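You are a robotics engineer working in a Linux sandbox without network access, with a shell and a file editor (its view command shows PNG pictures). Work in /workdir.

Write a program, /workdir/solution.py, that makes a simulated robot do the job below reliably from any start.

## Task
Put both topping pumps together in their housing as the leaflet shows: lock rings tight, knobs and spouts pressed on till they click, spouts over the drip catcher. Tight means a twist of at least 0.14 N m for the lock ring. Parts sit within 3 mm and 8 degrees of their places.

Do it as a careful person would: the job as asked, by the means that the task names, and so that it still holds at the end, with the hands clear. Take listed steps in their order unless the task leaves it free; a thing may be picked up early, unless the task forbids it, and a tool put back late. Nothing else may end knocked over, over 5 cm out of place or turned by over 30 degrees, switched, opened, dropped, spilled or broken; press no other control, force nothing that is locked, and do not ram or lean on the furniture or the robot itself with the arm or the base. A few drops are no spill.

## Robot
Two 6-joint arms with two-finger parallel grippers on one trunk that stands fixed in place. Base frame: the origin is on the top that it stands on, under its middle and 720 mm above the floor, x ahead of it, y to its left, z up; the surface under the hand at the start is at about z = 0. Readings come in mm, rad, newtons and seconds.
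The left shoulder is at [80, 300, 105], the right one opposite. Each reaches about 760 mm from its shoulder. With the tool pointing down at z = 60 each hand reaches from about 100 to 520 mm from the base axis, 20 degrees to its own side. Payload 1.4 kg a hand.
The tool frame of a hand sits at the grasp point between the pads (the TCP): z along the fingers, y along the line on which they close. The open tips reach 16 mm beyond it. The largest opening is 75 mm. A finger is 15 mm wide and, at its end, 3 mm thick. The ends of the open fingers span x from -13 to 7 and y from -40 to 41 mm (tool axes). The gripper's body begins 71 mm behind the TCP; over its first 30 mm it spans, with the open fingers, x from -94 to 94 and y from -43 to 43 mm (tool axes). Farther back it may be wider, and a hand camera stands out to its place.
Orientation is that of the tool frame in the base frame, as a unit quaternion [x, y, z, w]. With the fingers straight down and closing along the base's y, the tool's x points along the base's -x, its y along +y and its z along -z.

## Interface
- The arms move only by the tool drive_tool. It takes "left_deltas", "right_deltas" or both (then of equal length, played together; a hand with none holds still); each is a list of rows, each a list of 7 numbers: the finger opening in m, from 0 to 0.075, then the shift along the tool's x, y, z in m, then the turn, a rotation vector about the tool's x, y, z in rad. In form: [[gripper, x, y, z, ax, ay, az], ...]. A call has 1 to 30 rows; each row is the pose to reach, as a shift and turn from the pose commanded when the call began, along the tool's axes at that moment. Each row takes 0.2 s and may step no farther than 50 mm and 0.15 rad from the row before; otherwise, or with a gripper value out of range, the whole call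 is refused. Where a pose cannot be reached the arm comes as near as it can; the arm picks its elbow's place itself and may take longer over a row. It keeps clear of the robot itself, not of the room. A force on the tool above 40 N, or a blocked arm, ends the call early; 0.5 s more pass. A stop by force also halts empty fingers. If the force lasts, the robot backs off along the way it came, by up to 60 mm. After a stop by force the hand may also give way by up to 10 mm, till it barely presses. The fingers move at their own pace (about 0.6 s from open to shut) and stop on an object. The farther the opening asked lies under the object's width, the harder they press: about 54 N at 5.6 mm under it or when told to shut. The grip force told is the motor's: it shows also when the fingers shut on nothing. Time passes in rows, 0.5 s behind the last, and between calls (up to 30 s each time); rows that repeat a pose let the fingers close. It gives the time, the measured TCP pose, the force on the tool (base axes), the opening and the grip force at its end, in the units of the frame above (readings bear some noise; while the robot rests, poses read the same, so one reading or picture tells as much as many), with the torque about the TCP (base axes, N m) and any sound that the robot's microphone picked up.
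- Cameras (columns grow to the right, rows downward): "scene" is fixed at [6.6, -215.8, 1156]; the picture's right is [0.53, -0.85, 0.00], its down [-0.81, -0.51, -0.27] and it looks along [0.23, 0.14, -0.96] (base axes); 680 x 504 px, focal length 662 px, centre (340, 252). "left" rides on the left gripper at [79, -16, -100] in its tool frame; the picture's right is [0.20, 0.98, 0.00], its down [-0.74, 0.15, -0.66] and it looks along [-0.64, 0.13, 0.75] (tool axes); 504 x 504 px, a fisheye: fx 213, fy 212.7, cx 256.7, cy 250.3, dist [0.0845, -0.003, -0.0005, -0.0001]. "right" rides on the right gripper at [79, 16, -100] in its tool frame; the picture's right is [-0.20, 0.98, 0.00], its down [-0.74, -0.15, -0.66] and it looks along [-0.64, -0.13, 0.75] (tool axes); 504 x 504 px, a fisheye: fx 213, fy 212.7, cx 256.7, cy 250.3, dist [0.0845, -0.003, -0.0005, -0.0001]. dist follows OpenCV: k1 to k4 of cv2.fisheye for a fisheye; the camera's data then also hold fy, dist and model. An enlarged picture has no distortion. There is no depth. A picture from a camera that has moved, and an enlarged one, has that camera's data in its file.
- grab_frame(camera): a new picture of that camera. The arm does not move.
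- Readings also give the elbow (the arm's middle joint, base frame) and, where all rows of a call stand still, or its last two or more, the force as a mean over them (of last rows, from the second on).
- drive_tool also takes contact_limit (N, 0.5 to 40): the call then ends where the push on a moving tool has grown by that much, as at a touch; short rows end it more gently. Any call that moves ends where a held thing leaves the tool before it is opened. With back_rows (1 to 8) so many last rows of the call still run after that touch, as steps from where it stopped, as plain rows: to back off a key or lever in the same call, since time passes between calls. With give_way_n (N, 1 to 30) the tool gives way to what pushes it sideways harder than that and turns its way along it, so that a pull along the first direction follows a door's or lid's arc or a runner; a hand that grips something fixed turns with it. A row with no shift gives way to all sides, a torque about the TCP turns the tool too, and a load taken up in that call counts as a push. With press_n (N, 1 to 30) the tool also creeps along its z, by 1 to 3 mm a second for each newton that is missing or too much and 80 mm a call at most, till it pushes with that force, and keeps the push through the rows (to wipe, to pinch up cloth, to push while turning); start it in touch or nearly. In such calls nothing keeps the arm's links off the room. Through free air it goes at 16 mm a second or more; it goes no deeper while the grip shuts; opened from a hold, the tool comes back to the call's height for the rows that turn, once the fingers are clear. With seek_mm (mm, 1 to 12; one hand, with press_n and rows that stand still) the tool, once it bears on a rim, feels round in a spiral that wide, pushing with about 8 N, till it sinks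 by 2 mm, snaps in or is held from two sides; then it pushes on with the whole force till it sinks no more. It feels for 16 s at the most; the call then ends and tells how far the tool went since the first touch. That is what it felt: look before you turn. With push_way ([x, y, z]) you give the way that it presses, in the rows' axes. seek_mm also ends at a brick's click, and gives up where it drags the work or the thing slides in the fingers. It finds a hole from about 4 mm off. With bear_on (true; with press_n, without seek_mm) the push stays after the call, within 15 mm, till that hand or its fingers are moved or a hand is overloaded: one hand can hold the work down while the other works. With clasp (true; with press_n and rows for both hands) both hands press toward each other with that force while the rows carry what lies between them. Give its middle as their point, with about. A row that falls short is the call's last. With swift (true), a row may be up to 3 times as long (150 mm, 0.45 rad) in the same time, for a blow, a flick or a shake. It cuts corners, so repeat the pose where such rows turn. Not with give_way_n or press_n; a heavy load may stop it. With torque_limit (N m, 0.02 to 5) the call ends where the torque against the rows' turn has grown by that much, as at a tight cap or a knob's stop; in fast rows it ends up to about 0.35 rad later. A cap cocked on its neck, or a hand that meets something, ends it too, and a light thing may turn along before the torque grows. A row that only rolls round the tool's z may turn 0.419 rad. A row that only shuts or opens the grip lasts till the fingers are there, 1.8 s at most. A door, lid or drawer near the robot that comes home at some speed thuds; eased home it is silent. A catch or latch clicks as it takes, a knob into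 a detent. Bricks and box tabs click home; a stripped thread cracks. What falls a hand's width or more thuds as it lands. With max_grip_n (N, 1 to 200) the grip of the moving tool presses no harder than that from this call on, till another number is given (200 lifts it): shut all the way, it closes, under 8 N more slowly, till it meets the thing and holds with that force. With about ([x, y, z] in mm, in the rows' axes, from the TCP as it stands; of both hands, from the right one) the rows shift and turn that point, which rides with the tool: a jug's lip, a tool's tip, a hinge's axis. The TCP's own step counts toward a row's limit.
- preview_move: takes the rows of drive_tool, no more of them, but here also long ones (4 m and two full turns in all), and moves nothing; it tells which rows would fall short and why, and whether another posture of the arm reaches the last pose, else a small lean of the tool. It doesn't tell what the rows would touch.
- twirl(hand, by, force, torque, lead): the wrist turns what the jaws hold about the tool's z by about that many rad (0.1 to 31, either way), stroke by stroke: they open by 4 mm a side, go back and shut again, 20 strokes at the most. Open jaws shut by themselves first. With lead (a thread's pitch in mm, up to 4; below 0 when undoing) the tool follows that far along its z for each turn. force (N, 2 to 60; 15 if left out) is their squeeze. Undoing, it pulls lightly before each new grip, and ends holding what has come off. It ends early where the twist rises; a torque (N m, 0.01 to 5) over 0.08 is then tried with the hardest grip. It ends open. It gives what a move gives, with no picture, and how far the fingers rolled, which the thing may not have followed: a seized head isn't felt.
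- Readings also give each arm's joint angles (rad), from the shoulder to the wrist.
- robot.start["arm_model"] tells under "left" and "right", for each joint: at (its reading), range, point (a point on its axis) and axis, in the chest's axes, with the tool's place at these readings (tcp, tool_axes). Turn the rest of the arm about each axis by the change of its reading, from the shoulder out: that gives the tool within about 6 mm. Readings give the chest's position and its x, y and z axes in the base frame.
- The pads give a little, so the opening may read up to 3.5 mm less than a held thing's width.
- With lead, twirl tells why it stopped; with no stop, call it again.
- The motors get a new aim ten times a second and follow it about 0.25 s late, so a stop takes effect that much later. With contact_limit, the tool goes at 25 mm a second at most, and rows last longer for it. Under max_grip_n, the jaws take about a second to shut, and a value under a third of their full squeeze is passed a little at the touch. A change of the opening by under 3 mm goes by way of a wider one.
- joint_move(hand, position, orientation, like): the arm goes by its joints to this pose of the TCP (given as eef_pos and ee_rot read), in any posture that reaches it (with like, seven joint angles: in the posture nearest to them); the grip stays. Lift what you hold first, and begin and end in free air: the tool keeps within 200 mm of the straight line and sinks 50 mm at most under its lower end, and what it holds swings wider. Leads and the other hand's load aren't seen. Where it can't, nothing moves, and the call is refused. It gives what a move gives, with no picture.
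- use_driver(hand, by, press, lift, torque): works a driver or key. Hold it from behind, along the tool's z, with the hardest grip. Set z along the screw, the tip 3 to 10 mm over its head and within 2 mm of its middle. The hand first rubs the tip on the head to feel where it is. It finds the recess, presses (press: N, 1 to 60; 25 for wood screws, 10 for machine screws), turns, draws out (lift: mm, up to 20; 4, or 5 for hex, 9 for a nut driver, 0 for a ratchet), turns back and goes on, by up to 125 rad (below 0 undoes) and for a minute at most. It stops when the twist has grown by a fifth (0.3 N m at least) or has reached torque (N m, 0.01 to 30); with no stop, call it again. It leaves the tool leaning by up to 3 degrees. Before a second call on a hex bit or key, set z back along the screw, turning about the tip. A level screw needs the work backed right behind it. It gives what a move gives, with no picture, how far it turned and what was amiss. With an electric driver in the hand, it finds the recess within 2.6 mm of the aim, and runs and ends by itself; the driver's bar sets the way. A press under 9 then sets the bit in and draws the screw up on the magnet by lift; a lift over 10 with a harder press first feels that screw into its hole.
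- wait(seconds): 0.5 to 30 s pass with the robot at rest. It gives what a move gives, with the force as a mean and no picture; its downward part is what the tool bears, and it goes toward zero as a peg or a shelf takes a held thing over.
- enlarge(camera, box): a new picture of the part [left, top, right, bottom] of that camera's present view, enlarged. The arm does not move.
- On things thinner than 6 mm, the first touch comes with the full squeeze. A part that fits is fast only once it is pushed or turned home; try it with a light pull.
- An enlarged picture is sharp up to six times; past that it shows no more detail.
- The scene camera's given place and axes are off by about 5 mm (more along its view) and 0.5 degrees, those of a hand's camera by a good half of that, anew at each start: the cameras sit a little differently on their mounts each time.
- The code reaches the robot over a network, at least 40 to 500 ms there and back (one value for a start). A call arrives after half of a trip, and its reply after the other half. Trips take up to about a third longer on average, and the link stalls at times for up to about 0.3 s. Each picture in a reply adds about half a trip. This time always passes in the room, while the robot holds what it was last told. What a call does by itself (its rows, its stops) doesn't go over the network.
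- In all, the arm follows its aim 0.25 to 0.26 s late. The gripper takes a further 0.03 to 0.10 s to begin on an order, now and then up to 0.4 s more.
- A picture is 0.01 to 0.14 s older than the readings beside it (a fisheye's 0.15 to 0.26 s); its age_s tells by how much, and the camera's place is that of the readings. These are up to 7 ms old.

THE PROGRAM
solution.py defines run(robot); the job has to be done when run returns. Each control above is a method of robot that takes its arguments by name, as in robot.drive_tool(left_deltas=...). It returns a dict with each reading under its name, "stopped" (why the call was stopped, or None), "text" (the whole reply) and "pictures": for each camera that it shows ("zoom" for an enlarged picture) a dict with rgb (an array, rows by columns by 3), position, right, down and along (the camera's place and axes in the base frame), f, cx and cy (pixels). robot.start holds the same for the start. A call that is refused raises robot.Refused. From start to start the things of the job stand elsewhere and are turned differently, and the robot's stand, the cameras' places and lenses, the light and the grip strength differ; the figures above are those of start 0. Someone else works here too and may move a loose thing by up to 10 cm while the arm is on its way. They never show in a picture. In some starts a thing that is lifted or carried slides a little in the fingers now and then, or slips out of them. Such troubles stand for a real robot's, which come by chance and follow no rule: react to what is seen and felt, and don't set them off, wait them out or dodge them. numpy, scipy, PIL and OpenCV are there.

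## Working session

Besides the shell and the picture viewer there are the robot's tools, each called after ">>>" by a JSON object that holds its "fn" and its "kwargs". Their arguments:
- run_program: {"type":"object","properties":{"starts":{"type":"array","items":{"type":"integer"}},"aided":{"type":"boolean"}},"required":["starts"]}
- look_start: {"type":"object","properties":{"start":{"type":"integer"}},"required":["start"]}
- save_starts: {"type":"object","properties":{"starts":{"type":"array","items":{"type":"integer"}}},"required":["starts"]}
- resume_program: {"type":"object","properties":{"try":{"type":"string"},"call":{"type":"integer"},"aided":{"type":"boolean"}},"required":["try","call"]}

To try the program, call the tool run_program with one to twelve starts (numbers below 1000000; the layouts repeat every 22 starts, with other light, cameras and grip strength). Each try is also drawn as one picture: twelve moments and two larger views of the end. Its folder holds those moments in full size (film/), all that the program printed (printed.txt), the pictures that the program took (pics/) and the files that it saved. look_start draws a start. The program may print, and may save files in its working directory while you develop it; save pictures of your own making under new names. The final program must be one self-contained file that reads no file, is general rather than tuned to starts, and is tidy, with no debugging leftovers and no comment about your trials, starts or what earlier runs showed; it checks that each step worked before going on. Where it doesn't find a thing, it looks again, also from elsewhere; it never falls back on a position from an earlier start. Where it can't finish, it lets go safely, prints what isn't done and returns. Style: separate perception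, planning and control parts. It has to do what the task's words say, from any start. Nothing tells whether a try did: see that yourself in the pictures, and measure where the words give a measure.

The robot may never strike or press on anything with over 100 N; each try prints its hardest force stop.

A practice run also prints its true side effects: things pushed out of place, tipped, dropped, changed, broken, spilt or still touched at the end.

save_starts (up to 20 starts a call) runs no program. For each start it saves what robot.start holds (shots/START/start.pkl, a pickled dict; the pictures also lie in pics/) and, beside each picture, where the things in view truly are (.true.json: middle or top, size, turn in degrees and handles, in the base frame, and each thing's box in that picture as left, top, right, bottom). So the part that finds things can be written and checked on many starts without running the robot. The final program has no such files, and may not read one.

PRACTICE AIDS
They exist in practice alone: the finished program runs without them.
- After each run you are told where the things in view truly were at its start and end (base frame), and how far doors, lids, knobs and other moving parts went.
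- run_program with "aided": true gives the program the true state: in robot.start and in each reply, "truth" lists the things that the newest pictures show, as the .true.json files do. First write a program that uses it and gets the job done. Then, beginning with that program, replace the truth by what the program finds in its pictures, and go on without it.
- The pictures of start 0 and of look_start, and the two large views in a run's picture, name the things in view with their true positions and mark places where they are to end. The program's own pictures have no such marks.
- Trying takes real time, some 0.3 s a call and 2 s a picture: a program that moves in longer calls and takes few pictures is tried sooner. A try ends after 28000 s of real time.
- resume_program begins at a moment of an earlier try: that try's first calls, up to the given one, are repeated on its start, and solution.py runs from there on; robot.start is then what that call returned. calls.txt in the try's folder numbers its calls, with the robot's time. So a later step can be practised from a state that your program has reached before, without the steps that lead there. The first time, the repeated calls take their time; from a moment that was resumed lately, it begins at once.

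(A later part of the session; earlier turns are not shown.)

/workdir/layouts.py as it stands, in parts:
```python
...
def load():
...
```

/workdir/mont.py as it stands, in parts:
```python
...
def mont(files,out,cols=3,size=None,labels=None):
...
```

View /tmp/m.png

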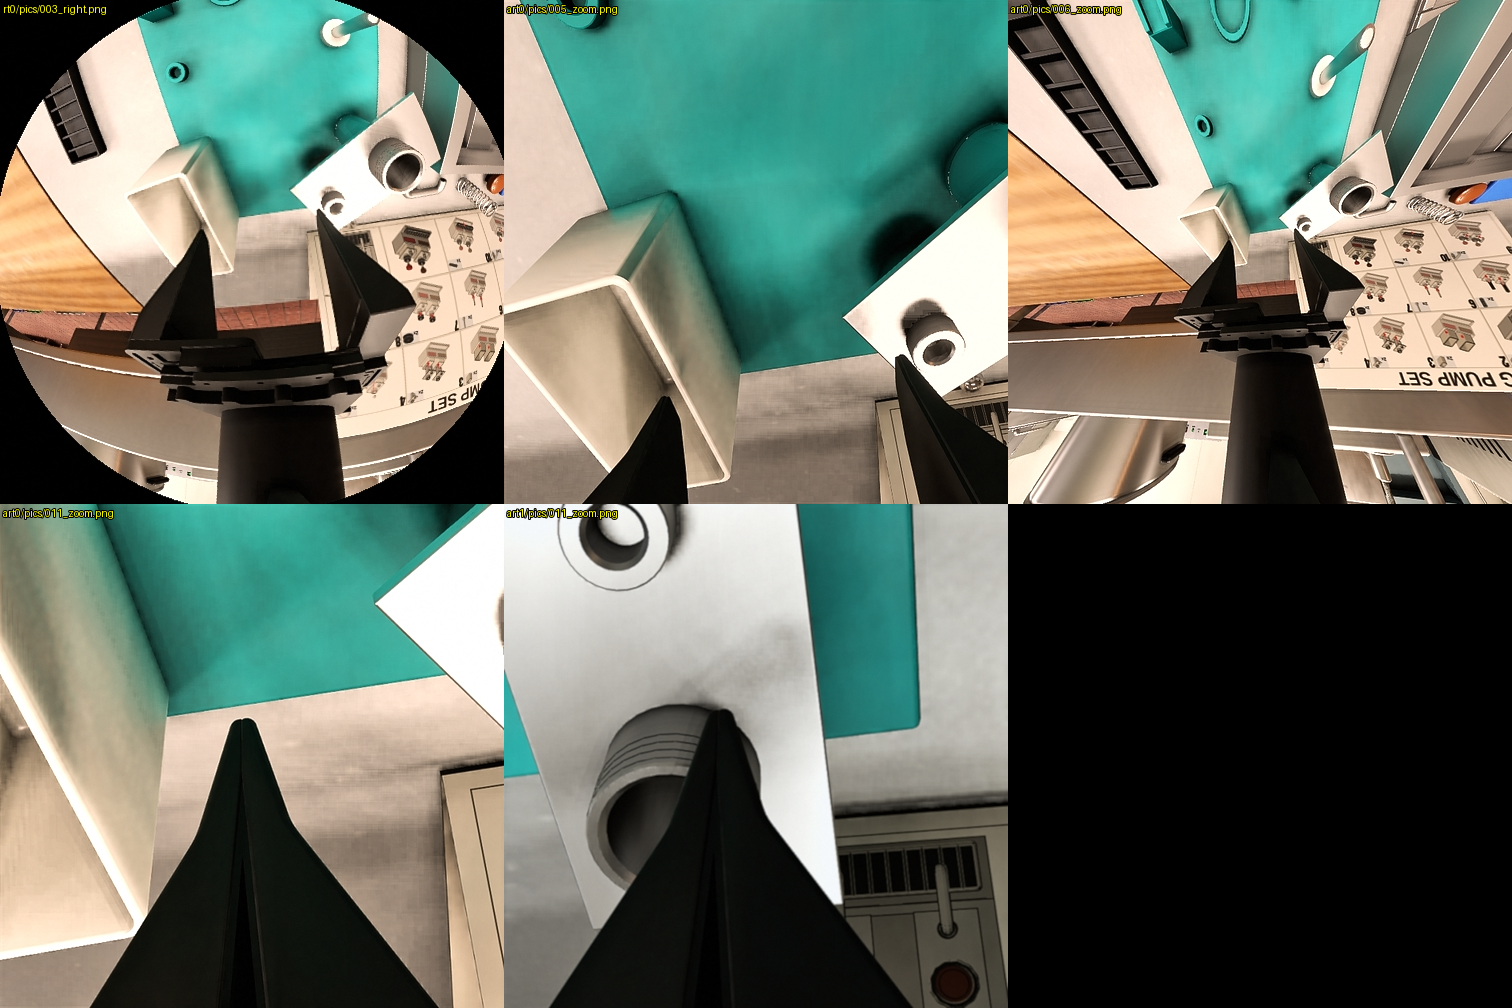

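>>> {"fn": "run_program", "kwargs": {"starts": [12,18,6,9,11,19,29,35,38,30,15,21], "aided": true}}

```text
start 12: the program ran to its end; ended at 10 s after 16 calls; force stops 0; side effects: none; picture: runs/005_start12/film.png
truly, at the start (base frame, mm): pump housing middle [179.0, -133.0, 41.0], turned -88.0 degrees; drip catcher middle [269.0, -582.0, 10.0], turned 168.0 degrees; pump jar middle [361.0, 239.0, 57.0], turned -1.0 degrees; pump body middle [383.0, 76.0, 65.0], turned 145.0 degrees; valve ball middle [556.0, 227.0, 8.0], turned -48.0 degrees; plunger middle [142.0, 215.0, 9.0], turned 85.0 degrees; pump jar middle [523.0, -484.0, 54.0], turned -172.0 degrees; pump body middle [394.0, -328.0, 65.0], turned 83.0 degrees; valve ball middle [408.0, -142.0, 8.0], turned 86.0 degrees; return spring middle [322.0, -149.0, 35.0], turned -175.0 degrees; plunger middle [441.0, -478.0, 50.0], turned -105.0 degrees; lock ring middle [120.0, 112.0, 9.0], turned -120.0 degrees; pump knob middle [324.0, -40.0, 13.0], turned -145.0 degrees; spout middle [431.0, 247.0, 13.0], turned 118.0 degrees; lock ring middle [382.0, -435.0, 17.0], turned -65.0 degrees; pump knob middle [354.0, -214.0, 13.0], turned -36.0 degrees
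truly, at the end (base frame, mm): pump housing middle [179.0, -133.0, 41.0], turned -88.0 degrees; drip catcher middle [269.0, -582.0, 10.0], turned 168.0 degrees; pump jar middle [361.0, 239.0, 57.0], turned -1.0 degrees; pump body middle [383.0, 76.0, 65.0], turned 145.0 degrees; valve ball middle [556.0, 227.0, 8.0], turned -48.0 degrees; plunger middle [142.0, 215.0, 9.0], turned 85.0 degrees; pump jar middle [523.0, -484.0, 54.0], turned -172.0 degrees; pump body middle [394.0, -328.0, 65.0], turned 83.0 degrees; valve ball middle [408.0, -142.0, 8.0], turned 86.0 degrees; return spring middle [322.0, -149.0, 35.0], turned -175.0 degrees; plunger middle [441.0, -478.0, 50.0], turned -105.0 degrees; lock ring middle [120.0, 112.0, 9.0], turned -120.0 degrees; pump knob middle [324.0, -40.0, 13.0], turned -145.0 degrees; spout middle [431.0, 247.0, 13.0], turned 118.0 degrees; lock ring middle [382.0, -435.0, 17.0], turned -65.0 degrees; pump knob middle [354.0, -214.0, 13.0], turned -36.0 degrees
4819 4836 /workdir/runs/005_start12 True 185.2955612250533 187.6872297421196

start 18: the program ran to its end; ended at 3 s after 16 calls; force stops 0; side effects: none; picture: runs/005_start18/film.png
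truly, at the start (base frame, mm): pump housing middle [302.0, -232.0, 41.0], turned -90.0 degrees; drip catcher middle [386.0, -720.0, 10.0], turned 47.0 degrees; pump jar middle [465.0, 152.0, 56.0], turned -111.0 degrees; pump body middle [453.0, -10.0, 65.0], turned 16.0 degrees; valve ball middle [129.0, 75.0, 8.0], turned -145.0 degrees; return spring middle [456.0, -177.0, 35.0], turned 124.0 degrees; plunger middle [333.0, 114.0, 50.0], turned 8.0 degrees; pump jar middle [507.0, -527.0, 55.0], turned -146.0 degrees; pump body middle [69.0, -595.0, 26.0], turned -2.0 degrees; valve ball middle [393.0, -450.0, 16.0], turned 50.0 degrees; return spring middle [-8.0, -519.0, 11.0], turned 128.0 degrees; plunger middle [156.0, -386.0, 42.0], turned 70.0 degrees; lock ring middle [367.0, 25.0, 17.0], turned -175.0 degrees; pump knob middle [438.0, -123.0, 13.0], turned -159.0 degrees; spout middle [273.0, 66.0, 16.0], turned 53.0 degrees; lock ring middle [455.0, -234.0, 9.0], turned 85.0 degrees
truly, at the end (base frame, mm): pump housing middle [302.0, -232.0, 41.0], turned -90.0 degrees; drip catcher middle [386.0, -720.0, 10.0], turned 47.0 degrees; pump jar middle [465.0, 152.0, 56.0], turned -111.0 degrees; pump body middle [453.0, -10.0, 65.0], turned 16.0 degrees; valve ball middle [129.0, 75.0, 8.0], turned -145.0 degrees; return spring middle [456.0, -177.0, 35.0], turned 124.0 degrees; plunger middle [333.0, 114.0, 50.0], turned 8.0 degrees; pump jar middle [507.0, -527.0, 55.0], turned -146.0 degrees; pump body middle [69.0, -595.0, 26.0], turned -2.0 degrees; valve ball middle [393.0, -450.0, 16.0], turned 50.0 degrees; return spring middle [-8.0, -519.0, 11.0], turned 128.0 degrees; plunger middle [156.0, -386.0, 42.0], turned 70.0 degrees; lock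 ring middle [367.0, 25.0, 17.0], turned -175.0 degrees; pump knob middle [438.0, -123.0, 13.0], turned -159.0 degrees; spout middle [273.0, 66.0, 16.0], turned 53.0 degrees; lock ring middle [455.0, -234.0, 9.0], turned 85.0 degrees
4808 4819 /workdir/runs/005_start18 True 185.30333822255994 185.38913039427908

start 6: the program ran to its end; ended at 5 s after 16 calls; force stops 0; side effects: none; picture: runs/005_start6/film.png
truly, at the start (base frame, mm): pump housing middle [303.0, -225.0, 41.0], turned -90.0 degrees; drip catcher middle [222.0, -738.0, 10.0], turned 30.0 degrees; pump jar middle [413.0, 72.0, 58.0], turned -90.0 degrees; pump body middle [413.0, -28.0, 65.0], turned -90.0 degrees; valve ball middle [304.0, -13.0, 16.0], turned 41.0 degrees; return spring middle [145.0, -102.0, 35.0], turned 8.0 degrees; plunger middle [93.0, -27.0, 42.0], turned 109.0 degrees; pump jar middle [474.0, -551.0, 58.0], turned 59.0 degrees; pump body middle [413.0, -422.0, 65.0], turned -90.0 degrees; valve ball middle [341.0, -557.0, 16.0], turned 106.0 degrees; return spring middle [350.0, -617.0, 35.0], turned 159.0 degrees; plunger middle [145.0, -381.0, 42.0], turned -177.0 degrees; lock ring middle [347.0, 189.0, 9.0], turned 47.0 degrees; pump knob middle [454.0, -178.0, 13.0], turned 31.0 degrees; spout middle [221.0, 59.0, 14.0], turned 55.0 degrees; lock ring middle [259.0, -459.0, 17.0], turned 128.0 degrees
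truly, at the end (base frame, mm): pump housing middle [303.0, -225.0, 41.0], turned -90.0 degrees; drip catcher middle [222.0, -738.0, 10.0], turned 30.0 degrees; pump jar middle [413.0, 72.0, 58.0], turned -90.0 degrees; pump body middle [413.0, -28.0, 65.0], turned -90.0 degrees; valve ball middle [304.0, -13.0, 16.0], turned 41.0 degrees; return spring middle [145.0, -102.0, 35.0], turned 8.0 degrees; plunger middle [93.0, -27.0, 42.0], turned 109.0 degrees; pump jar middle [474.0, -551.0, 58.0], turned 59.0 degrees; pump body middle [413.0, -422.0, 65.0], turned -90.0 degrees; valve ball middle [341.0, -557.0, 16.0], turned 106.0 degrees; return spring middle [350.0, -617.0, 35.0], turned 159.0 degrees; plunger middle [145.0, -381.0, 42.0], turned -177.0 degrees; lock ring middle [347.0, 189.0, 9.0], turned 47.0 degrees; pump knob middle [454.0, -178.0, 13.0], turned 31.0 degrees; spout middle [221.0, 59.0, 14.0], turned 55.0 degrees; lock ring middle [259.0, -459.0, 17.0], turned 128.0 degrees
4809 4823 /workdir/runs/005_start6 True 152.57423995780323 152.6404935538775

start 9: the program ran to its end; ended at 4 s after 16 calls; force stops 0; side effects: none; picture: runs/005_start9/film.png
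truly, at the start (base frame, mm): pump housing middle [303.0, -225.0, 41.0], turned -90.0 degrees; drip catcher middle [278.0, -652.0, 10.0], turned -175.0 degrees; pump jar middle [413.0, 72.0, 58.0], turned -90.0 degrees; pump body middle [346.0, 190.0, 57.0], turned -81.0 degrees; valve ball middle [442.0, -130.0, 8.0], turned -124.0 degrees; return spring middle [243.0, 82.0, 43.0], turned 0.0 degrees; plunger middle [465.0, 204.0, 42.0], turned -16.0 degrees; pump jar middle [413.0, -522.0, 58.0], turned -90.0 degrees; pump body middle [373.0, -413.0, 65.0], turned 11.0 degrees; valve ball middle [158.0, -378.0, 8.0], turned 162.0 degrees; return spring middle [18.0, -465.0, 35.0], turned 177.0 degrees; plunger middle [485.0, -619.0, 42.0], turned 166.0 degrees; lock ring middle [384.0, -12.0, 17.0], turned 71.0 degrees; pump knob middle [532.0, 108.0, 13.0], turned 9.0 degrees; spout middle [133.0, -75.0, 8.0], turned 168.0 degrees; lock ring middle [59.0, -125.0, 9.0], turned -128.0 degrees
truly, at the end (base frame, mm): pump housing middle [303.0, -225.0, 41.0], turned -90.0 degrees; drip catcher middle [278.0, -652.0, 10.0], turned -175.0 degrees; pump jar middle [413.0, 72.0, 58.0], turned -90.0 degrees; pump body middle [346.0, 190.0, 57.0], turned -81.0 degrees; valve ball middle [442.0, -130.0, 8.0], turned -124.0 degrees; return spring middle [243.0, 82.0, 43.0], turned 0.0 degrees; plunger middle [465.0, 204.0, 42.0], turned -16.0 degrees; pump jar middle [413.0, -522.0, 58.0], turned -90.0 degrees; pump body middle [373.0, -413.0, 65.0], turned 11.0 degrees; valve ball middle [158.0, -378.0, 8.0], turned 162.0 degrees; return spring middle [18.0, -465.0, 35.0], turned 177.0 degrees; plunger middle [485.0, -619.0, 42.0], turned 166.0 degrees; lock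 ring middle [384.0, -12.0, 17.0], turned 71.0 degrees; pump knob middle [532.0, 108.0, 13.0], turned 9.0 degrees; spout middle [133.0, -75.0, 8.0], turned 168.0 degrees; lock ring middle [59.0, -125.0, 9.0], turned -128.0 degrees
4811 4824 /workdir/runs/005_start9 True 180.11972756396491 184.24763766891365

start 11: the program ran to its end; ended at 3 s after 16 calls; force stops 0; side effects: none; picture: runs/005_start11/film.png
truly, at the start (base frame, mm): pump housing middle [303.0, -125.0, 41.0], turned -90.0 degrees; drip catcher middle [317.0, -628.0, 10.0], turned -130.0 degrees; pump jar middle [372.0, 223.0, 58.0], turned 20.0 degrees; pump body middle [517.0, 261.0, 57.0], turned -157.0 degrees; valve ball middle [65.0, -99.0, 8.0], turned -112.0 degrees; return spring middle [453.0, -122.0, 35.0], turned 106.0 degrees; plunger middle [287.0, 68.0, 50.0], turned -100.0 degrees; pump jar middle [387.0, -460.0, 58.0], turned -29.0 degrees; pump body middle [542.0, -435.0, 57.0], turned -159.0 degrees; valve ball middle [144.0, -25.0, 8.0], turned 63.0 degrees; return spring middle [384.0, -286.0, 43.0], turned -76.0 degrees; plunger middle [126.0, -290.0, 9.0], turned -84.0 degrees; lock ring middle [450.0, -43.0, 9.0], turned 21.0 degrees; pump knob middle [103.0, 83.0, 13.0], turned 84.0 degrees; spout middle [381.0, 73.0, 16.0], turned 173.0 degrees; lock ring middle [448.0, -195.0, 9.0], turned 179.0 degrees
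truly, at the end (base frame, mm): pump housing middle [303.0, -125.0, 41.0], turned -90.0 degrees; drip catcher middle [317.0, -628.0, 10.0], turned -130.0 degrees; pump jar middle [372.0, 223.0, 58.0], turned 20.0 degrees; pump body middle [517.0, 261.0, 57.0], turned -157.0 degrees; valve ball middle [65.0, -99.0, 8.0], turned -112.0 degrees; return spring middle [453.0, -122.0, 35.0], turned 106.0 degrees; plunger middle [287.0, 68.0, 50.0], turned -100.0 degrees; pump jar middle [387.0, -460.0, 58.0], turned -29.0 degrees; pump body middle [542.0, -435.0, 57.0], turned -159.0 degrees; valve ball middle [144.0, -25.0, 8.0], turned 63.0 degrees; return spring middle [384.0, -286.0, 43.0], turned -76.0 degrees; plunger middle [126.0, -290.0, 9.0], turned -84.0 degrees; lock ring middle [450.0, -43.0, 9.0], turned 21.0 degrees; pump knob middle [103.0, 83.0, 13.0], turned 84.0 degrees; spout middle [381.0, 73.0, 16.0], turned 173.0 degrees; lock ring middle [448.0, -195.0, 9.0], turned 179.0 degrees
-5 is not a number from 0 to 680
4757 4769 /workdir/runs/005_start11 True 170.45962647094086 180.69010066697234

start 19: the program ran to its end; ended at 2 s after 16 calls; force stops 0; side effects: none; picture: runs/005_start19/film.png
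truly, at the start (base frame, mm): pump housing middle [388.0, -228.0, 41.0], turned 7.0 degrees; drip catcher middle [306.0, -726.0, 10.0], turned -153.0 degrees; pump jar middle [413.0, 72.0, 58.0], turned -90.0 degrees; pump body middle [384.0, 191.0, 57.0], turned 92.0 degrees; return spring middle [133.0, 149.0, 35.0], turned 20.0 degrees; plunger middle [209.0, -137.0, 42.0], turned -60.0 degrees; pump jar middle [386.0, -577.0, 58.0], turned -144.0 degrees; pump body middle [413.0, -422.0, 65.0], turned -90.0 degrees; valve ball middle [85.0, -432.0, 8.0], turned 111.0 degrees; return spring middle [196.0, -230.0, 35.0], turned 60.0 degrees; plunger middle [601.0, -553.0, 42.0], turned 94.0 degrees; lock ring middle [250.0, 197.0, 9.0], turned -124.0 degrees; pump knob middle [136.0, 29.0, 13.0], turned 2.0 degrees; spout middle [449.0, -36.0, 18.0], turned -110.0 degrees; lock ring middle [33.0, -461.0, 9.0], turned -147.0 degrees; pump knob middle [158.0, -545.0, 13.0], turned 97.0 degrees
truly, at the end (base frame, mm): pump housing middle [388.0, -228.0, 41.0], turned 7.0 degrees; drip catcher middle [306.0, -726.0, 10.0], turned -153.0 degrees; pump jar middle [413.0, 72.0, 58.0], turned -90.0 degrees; pump body middle [384.0, 191.0, 57.0], turned 92.0 degrees; return spring middle [133.0, 149.0, 35.0], turned 20.0 degrees; plunger middle [209.0, -137.0, 42.0], turned -60.0 degrees; pump jar middle [386.0, -577.0, 58.0], turned -144.0 degrees; pump body middle [413.0, -422.0, 65.0], turned -90.0 degrees; valve ball middle [85.0, -432.0, 8.0], turned 111.0 degrees; return spring middle [196.0, -230.0, 35.0], turned 60.0 degrees; plunger middle [601.0, -553.0, 42.0], turned 94.0 degrees; lock ring middle [250.0, 197.0, 9.0], turned -124.0 degrees; pump knob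 middle [136.0, 29.0, 13.0], turned 2.0 degrees; spout middle [449.0, -36.0, 18.0], turned -110.0 degrees; lock ring middle [33.0, -461.0, 9.0], turned -147.0 degrees; pump knob middle [158.0, -545.0, 13.0], turned 97.0 degrees
4783 4794 /workdir/runs/005_start19 True 182.95963969072727 183.01727774610558

start 29: the program ran to its end; ended at 6 s after 16 calls; force stops 0; side effects: none; picture: runs/005_start29/film.png
truly, at the start (base frame, mm): pump housing middle [287.0, 184.0, 41.0], turned 93.0 degrees; drip catcher middle [516.0, -274.0, 10.0], turned -153.0 degrees; pump jar middle [334.0, 592.0, 50.0], turned -113.0 degrees; pump body middle [270.0, 355.0, 65.0], turned -85.0 degrees; valve ball middle [524.0, 529.0, 8.0], turned -168.0 degrees; return spring middle [375.0, 491.0, 43.0], turned -67.0 degrees; plunger middle [99.0, 191.0, 42.0], turned -13.0 degrees; pump jar middle [518.0, -116.0, 55.0], turned -117.0 degrees; pump body middle [387.0, -27.0, 65.0], turned 13.0 degrees; valve ball middle [434.0, 243.0, 8.0], turned 175.0 degrees; return spring middle [247.0, 39.0, 43.0], turned 69.0 degrees; plunger middle [189.0, -229.0, 42.0], turned 85.0 degrees; lock ring middle [116.0, 470.0, 9.0], turned 123.0 degrees; pump knob middle [230.0, 580.0, 13.0], turned -100.0 degrees; spout middle [195.0, 603.0, 8.0], turned 132.0 degrees; lock ring middle [349.0, -150.0, 17.0], turned -34.0 degrees
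truly, at the end (base frame, mm): pump housing middle [287.0, 184.0, 41.0], turned 93.0 degrees; drip catcher middle [516.0, -274.0, 10.0], turned -153.0 degrees; pump jar middle [334.0, 592.0, 50.0], turned -113.0 degrees; pump body middle [270.0, 355.0, 65.0], turned -85.0 degrees; valve ball middle [524.0, 529.0, 8.0], turned -168.0 degrees; return spring middle [375.0, 491.0, 43.0], turned -67.0 degrees; plunger middle [99.0, 191.0, 42.0], turned -13.0 degrees; pump jar middle [518.0, -116.0, 55.0], turned -117.0 degrees; pump body middle [387.0, -27.0, 65.0], turned 13.0 degrees; valve ball middle [434.0, 243.0, 8.0], turned 175.0 degrees; return spring middle [247.0, 39.0, 43.0], turned 69.0 degrees; plunger middle [189.0, -229.0, 42.0], turned 85.0 degrees; lock ring middle [116.0, 470.0, 9.0], turned 123.0 degrees; pump knob middle [230.0, 580.0, 13.0], turned -100.0 degrees; spout middle [195.0, 603.0, 8.0], turned 132.0 degrees; lock ring middle [349.0, -150.0, 17.0], turned -34.0 degrees
4759 4774 /workdir/runs/005_start29 True 173.7084733689091 176.08022355849505

start 35: the program ran to its end; ended at 3 s after 16 calls; force stops 0; side effects: none; picture: runs/005_start35/film.png
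truly, at the start (base frame, mm): pump housing middle [306.0, -66.0, 41.0], turned -96.0 degrees; drip catcher middle [140.0, -557.0, 10.0], turned 149.0 degrees; pump jar middle [446.0, 294.0, 55.0], turned 14.0 degrees; pump body middle [-17.0, 140.0, 57.0], turned 49.0 degrees; return spring middle [90.0, 46.0, 35.0], turned -72.0 degrees; plunger middle [283.0, 155.0, 50.0], turned -65.0 degrees; pump jar middle [401.0, -426.0, 58.0], turned 108.0 degrees; pump body middle [363.0, -272.0, 65.0], turned -90.0 degrees; valve ball middle [318.0, -211.0, 16.0], turned 118.0 degrees; return spring middle [299.0, -389.0, 43.0], turned 0.0 degrees; plunger middle [132.0, -65.0, 42.0], turned 158.0 degrees; lock ring middle [343.0, 91.0, 17.0], turned -76.0 degrees; pump knob middle [255.0, 400.0, 13.0], turned 146.0 degrees; spout middle [251.0, 307.0, 12.0], turned 120.0 degrees; lock ring middle [245.0, -303.0, 17.0], turned 149.0 degrees; pump knob middle [295.0, -466.0, 13.0], turned 145.0 degrees
truly, at the end (base frame, mm): pump housing middle [306.0, -66.0, 41.0], turned -96.0 degrees; drip catcher middle [140.0, -557.0, 10.0], turned 149.0 degrees; pump jar middle [446.0, 294.0, 55.0], turned 14.0 degrees; pump body middle [-17.0, 140.0, 57.0], turned 49.0 degrees; return spring middle [90.0, 46.0, 35.0], turned -72.0 degrees; plunger middle [283.0, 155.0, 50.0], turned -65.0 degrees; pump jar middle [401.0, -426.0, 58.0], turned 108.0 degrees; pump body middle [363.0, -272.0, 65.0], turned -90.0 degrees; valve ball middle [318.0, -211.0, 16.0], turned 118.0 degrees; return spring middle [299.0, -389.0, 43.0], turned 0.0 degrees; plunger middle [132.0, -65.0, 42.0], turned 158.0 degrees; lock ring middle [343.0, 91.0, 17.0], turned -76.0 degrees; pump knob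 middle [255.0, 400.0, 13.0], turned 146.0 degrees; spout middle [251.0, 307.0, 12.0], turned 120.0 degrees; lock ring middle [245.0, -303.0, 17.0], turned 149.0 degrees; pump knob middle [295.0, -466.0, 13.0], turned 145.0 degrees
4763 4776 /workdir/runs/005_start35 True 181.4576997123018 181.48721513312998

start 38: the program ran to its end; ended at 6 s after 16 calls; force stops 0; side effects: none; picture: runs/005_start38/film.png
truly, at the start (base frame, mm): pump housing middle [303.0, -225.0, 41.0], turned -90.0 degrees; drip catcher middle [400.0, -673.0, 10.0], turned 156.0 degrees; pump jar middle [497.0, 124.0, 56.0], turned 144.0 degrees; pump body middle [513.0, -2.0, 36.0], turned 180.0 degrees; return spring middle [145.0, 59.0, 35.0], turned 100.0 degrees; plunger middle [198.0, 175.0, 42.0], turned -22.0 degrees; pump jar middle [517.0, -508.0, 54.0], turned 25.0 degrees; pump body middle [393.0, -410.0, 65.0], turned 34.0 degrees; valve ball middle [333.0, -558.0, 16.0], turned -180.0 degrees; return spring middle [52.0, -488.0, 35.0], turned 132.0 degrees; plunger middle [242.0, -629.0, 42.0], turned -138.0 degrees; lock ring middle [314.0, 191.0, 9.0], turned -150.0 degrees; pump knob middle [109.0, -4.0, 13.0], turned -10.0 degrees; spout middle [330.0, 78.0, 16.0], turned 104.0 degrees; lock ring middle [124.0, -529.0, 9.0], turned 166.0 degrees; pump knob middle [234.0, -458.0, 21.0], turned -70.0 degrees
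truly, at the end (base frame, mm): pump housing middle [303.0, -225.0, 41.0], turned -90.0 degrees; drip catcher middle [400.0, -673.0, 10.0], turned 156.0 degrees; pump jar middle [497.0, 124.0, 56.0], turned 144.0 degrees; pump body middle [513.0, -2.0, 36.0], turned 180.0 degrees; return spring middle [145.0, 59.0, 35.0], turned 100.0 degrees; plunger middle [198.0, 175.0, 42.0], turned -22.0 degrees; pump jar middle [517.0, -508.0, 54.0], turned 25.0 degrees; pump body middle [393.0, -410.0, 65.0], turned 34.0 degrees; valve ball middle [333.0, -558.0, 16.0], turned -180.0 degrees; return spring middle [52.0, -488.0, 35.0], turned 132.0 degrees; plunger middle [242.0, -629.0, 42.0], turned -138.0 degrees; lock ring middle [314.0, 191.0, 9.0], turned -150.0 degrees; pump knob middle [109.0, -4.0, 13.0], turned -10.0 degrees; spout middle [330.0, 78.0, 16.0], turned 104.0 degrees; lock ring middle [124.0, -529.0, 9.0], turned 166.0 degrees; pump knob middle [234.0, -458.0, 21.0], turned -70.0 degrees
4792 4807 /workdir/runs/005_start38 True 177.56035196227222 188.3291485027127

start 30: the program ran to its end; ended at 2 s after 16 calls; force stops 0; side effects: none; picture: runs/005_start30/film.png
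truly, at the start (base frame, mm): pump housing middle [319.0, -223.0, 41.0], turned -10.0 degrees; drip catcher middle [322.0, -735.0, 10.0], turned 30.0 degrees; pump jar middle [497.0, 101.0, 56.0], turned 7.0 degrees; pump body middle [381.0, -22.0, 65.0], turned 11.0 degrees; valve ball middle [145.0, 135.0, 8.0], turned -82.0 degrees; return spring middle [264.0, 184.0, 35.0], turned 158.0 degrees; plunger middle [514.0, -73.0, 36.0], turned -82.0 degrees; pump jar middle [496.0, -542.0, 56.0], turned 71.0 degrees; pump body middle [413.0, -422.0, 65.0], turned -90.0 degrees; valve ball middle [6.0, -463.0, 8.0], turned 107.0 degrees; return spring middle [105.0, -88.0, 35.0], turned 153.0 degrees; plunger middle [69.0, -638.0, 42.0], turned 26.0 degrees; lock ring middle [330.0, 182.0, 9.0], turned -159.0 degrees; pump knob middle [298.0, -42.0, 21.0], turned 171.0 degrees; spout middle [255.0, 91.0, 16.0], turned 169.0 degrees; lock ring middle [180.0, -486.0, 14.0], turned 67.0 degrees
truly, at the end (base frame, mm): pump housing middle [319.0, -223.0, 41.0], turned -10.0 degrees; drip catcher middle [322.0, -735.0, 10.0], turned 30.0 degrees; pump jar middle [497.0, 101.0, 56.0], turned 7.0 degrees; pump body middle [381.0, -22.0, 65.0], turned 11.0 degrees; valve ball middle [145.0, 135.0, 8.0], turned -82.0 degrees; return spring middle [264.0, 184.0, 35.0], turned 158.0 degrees; plunger middle [514.0, -73.0, 36.0], turned -82.0 degrees; pump jar middle [496.0, -542.0, 56.0], turned 71.0 degrees; pump body middle [413.0, -422.0, 65.0], turned -90.0 degrees; valve ball middle [6.0, -463.0, 8.0], turned 107.0 degrees; return spring middle [105.0, -88.0, 35.0], turned 153.0 degrees; plunger middle [69.0, -638.0, 42.0], turned 26.0 degrees; lock ring middle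 [330.0, 182.0, 9.0], turned -159.0 degrees; pump knob middle [298.0, -42.0, 21.0], turned 171.0 degrees; spout middle [255.0, 91.0, 16.0], turned 169.0 degrees; lock ring middle [180.0, -486.0, 14.0], turned 67.0 degrees
4783 4794 /workdir/runs/005_start30 True 173.88671235318748 173.98150141686187

start 15: the program ran to its end; ended at 8 s after 16 calls; force stops 0; side effects: none; picture: runs/005_start15/film.png
truly, at the start (base frame, mm): pump housing middle [382.0, 55.0, 41.0], turned -89.0 degrees; drip catcher middle [281.0, -330.0, 10.0], turned -6.0 degrees; pump jar middle [372.0, 464.0, 56.0], turned 25.0 degrees; pump body middle [254.0, 281.0, 65.0], turned -87.0 degrees; valve ball middle [238.0, 219.0, 16.0], turned 141.0 degrees; return spring middle [270.0, 433.0, 43.0], turned -35.0 degrees; plunger middle [229.0, 110.0, 42.0], turned 175.0 degrees; pump jar middle [451.0, -229.0, 58.0], turned -156.0 degrees; pump body middle [413.0, -122.0, 65.0], turned -90.0 degrees; valve ball middle [120.0, 227.0, 8.0], turned -122.0 degrees; return spring middle [65.0, -132.0, 35.0], turned 68.0 degrees; plunger middle [124.0, -40.0, 42.0], turned -132.0 degrees; lock ring middle [577.0, 410.0, 9.0], turned 105.0 degrees; pump knob middle [452.0, 192.0, 13.0], turned -172.0 degrees; spout middle [165.0, 467.0, 9.0], turned 115.0 degrees; lock ring middle [273.0, -204.0, 17.0], turned -79.0 degrees
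truly, at the end (base frame, mm): pump housing middle [382.0, 55.0, 41.0], turned -89.0 degrees; drip catcher middle [281.0, -330.0, 10.0], turned -6.0 degrees; pump jar middle [372.0, 464.0, 56.0], turned 25.0 degrees; pump body middle [254.0, 281.0, 65.0], turned -87.0 degrees; valve ball middle [238.0, 219.0, 16.0], turned 141.0 degrees; return spring middle [270.0, 433.0, 43.0], turned -35.0 degrees; plunger middle [229.0, 110.0, 42.0], turned 175.0 degrees; pump jar middle [451.0, -229.0, 58.0], turned -156.0 degrees; pump body middle [413.0, -122.0, 65.0], turned -90.0 degrees; valve ball middle [120.0, 227.0, 8.0], turned -122.0 degrees; return spring middle [65.0, -132.0, 35.0], turned 68.0 degrees; plunger middle [124.0, -40.0, 42.0], turned -132.0 degrees; lock ring middle [577.0, 410.0, 9.0], turned 105.0 degrees; pump knob middle [452.0, 192.0, 13.0], turned -172.0 degrees; spout middle [165.0, 467.0, 9.0], turned 115.0 degrees; lock ring middle [273.0, -204.0, 17.0], turned -79.0 degrees
4782 4797 /workdir/runs/005_start15 True 193.14882525765125 193.1515043701493

start 21: the program ran to its end; ended at 2 s after 16 calls; force stops 0; side effects: none; picture: runs/005_start21/film.png
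truly, at the start (base frame, mm): pump housing middle [317.0, 169.0, 41.0], turned -89.0 degrees; drip catcher middle [375.0, -314.0, 10.0], turned -44.0 degrees; pump jar middle [377.0, 537.0, 58.0], turned -153.0 degrees; pump body middle [413.0, 372.0, 65.0], turned -90.0 degrees; valve ball middle [119.0, 88.0, 8.0], turned -62.0 degrees; return spring middle [451.0, 270.0, 11.0], turned -179.0 degrees; plunger middle [238.0, 567.0, 42.0], turned 174.0 degrees; pump jar middle [452.0, -149.0, 58.0], turned -25.0 degrees; pump body middle [418.0, -27.0, 65.0], turned -93.0 degrees; valve ball middle [62.0, 180.0, 8.0], turned 55.0 degrees; return spring middle [68.0, 110.0, 35.0], turned -124.0 degrees; plunger middle [344.0, -113.0, 50.0], turned 118.0 degrees; lock ring middle [129.0, 521.0, 9.0], turned 143.0 degrees; pump knob middle [277.0, 337.0, 21.0], turned -140.0 degrees; spout middle [239.0, 401.0, 16.0], turned -92.0 degrees; lock ring middle [260.0, -175.0, 17.0], turned -168.0 degrees
truly, at the end (base frame, mm): pump housing middle [317.0, 169.0, 41.0], turned -89.0 degrees; drip catcher middle [375.0, -314.0, 10.0], turned -44.0 degrees; pump jar middle [377.0, 537.0, 58.0], turned -153.0 degrees; pump body middle [413.0, 372.0, 65.0], turned -90.0 degrees; valve ball middle [119.0, 88.0, 8.0], turned -62.0 degrees; return spring middle [451.0, 270.0, 11.0], turned -179.0 degrees; plunger middle [238.0, 567.0, 42.0], turned 174.0 degrees; pump jar middle [452.0, -149.0, 58.0], turned -25.0 degrees; pump body middle [418.0, -27.0, 65.0], turned -93.0 degrees; valve ball middle [62.0, 180.0, 8.0], turned 55.0 degrees; return spring middle [68.0, 110.0, 35.0], turned -124.0 degrees; plunger middle [344.0, -113.0, 50.0], turned 118.0 degrees; lock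 ring middle [129.0, 521.0, 9.0], turned 143.0 degrees; pump knob middle [277.0, 337.0, 21.0], turned -140.0 degrees; spout middle [239.0, 401.0, 16.0], turned -92.0 degrees; lock ring middle [260.0, -175.0, 17.0], turned -168.0 degrees
4756 4769 /workdir/runs/005_start21 True 168.87797296698784 169.83746130359594
```

```bash
cd /workdir; env | grep -iE 'gl|mesa|thread' | cut -c1-200; python3 -c "
import mujoco,time
m=mujoco.MjModel.from_xml_string('<mujoco><worldbody><light pos=\"0 0 2\"/><geom size=\".1\"/></worldbody></mujoco>')
d=mujoco.MjData(m);mujoco.mj_forward(m,d)
r=mujoco.Renderer(m,256,256);t=time.time()
for i in range(10):
  r.update_scene(d);a=r.render()
print(a.mean(),time.time()-t)
from OpenGL import GL
print(GL.glGetString(GL.GL_VERSION),GL.glGetString(GL.GL_RENDERER))
" 2>&1 | tail -4
cat > geo_pics.py <<'E'
import json,glob
def items(name):
    out=[]
    for d in sorted(glob.glob('/workdir/runs/005_*')):
        log=json.load(open(d+'/log.json'));fs=sorted(glob.glob(d+'/pics/*zoom.png'))
        for t,f in zip(log,fs):
            if t['name']==name: out.append((f,t))
    return out
E
python3 -c "
from geo_pics import *;from mont import mont
from PIL import Image
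for n,o in [('pump body','b'),('spout','s')]:
    it=items(n)
    mont([Image.open(f).crop((88,0,592,504)) for f,t in it],f'/tmp/{o}.png',6,(330,330),[f[22:-9]+' '+str(t['tilt']) for f,t in it])
"
```

```text
    self._mjr_context = mujoco.MjrContext(model, font_scale.value)
                        ~~~~~~~~~~~~~~~~~^^^^^^^^^^^^^^^^^^^^^^^^^
mujoco.FatalError: an OpenGL platform library has not been loaded into this process, this most likely means that a valid OpenGL context has not been created before mjr_makeContext was called
```

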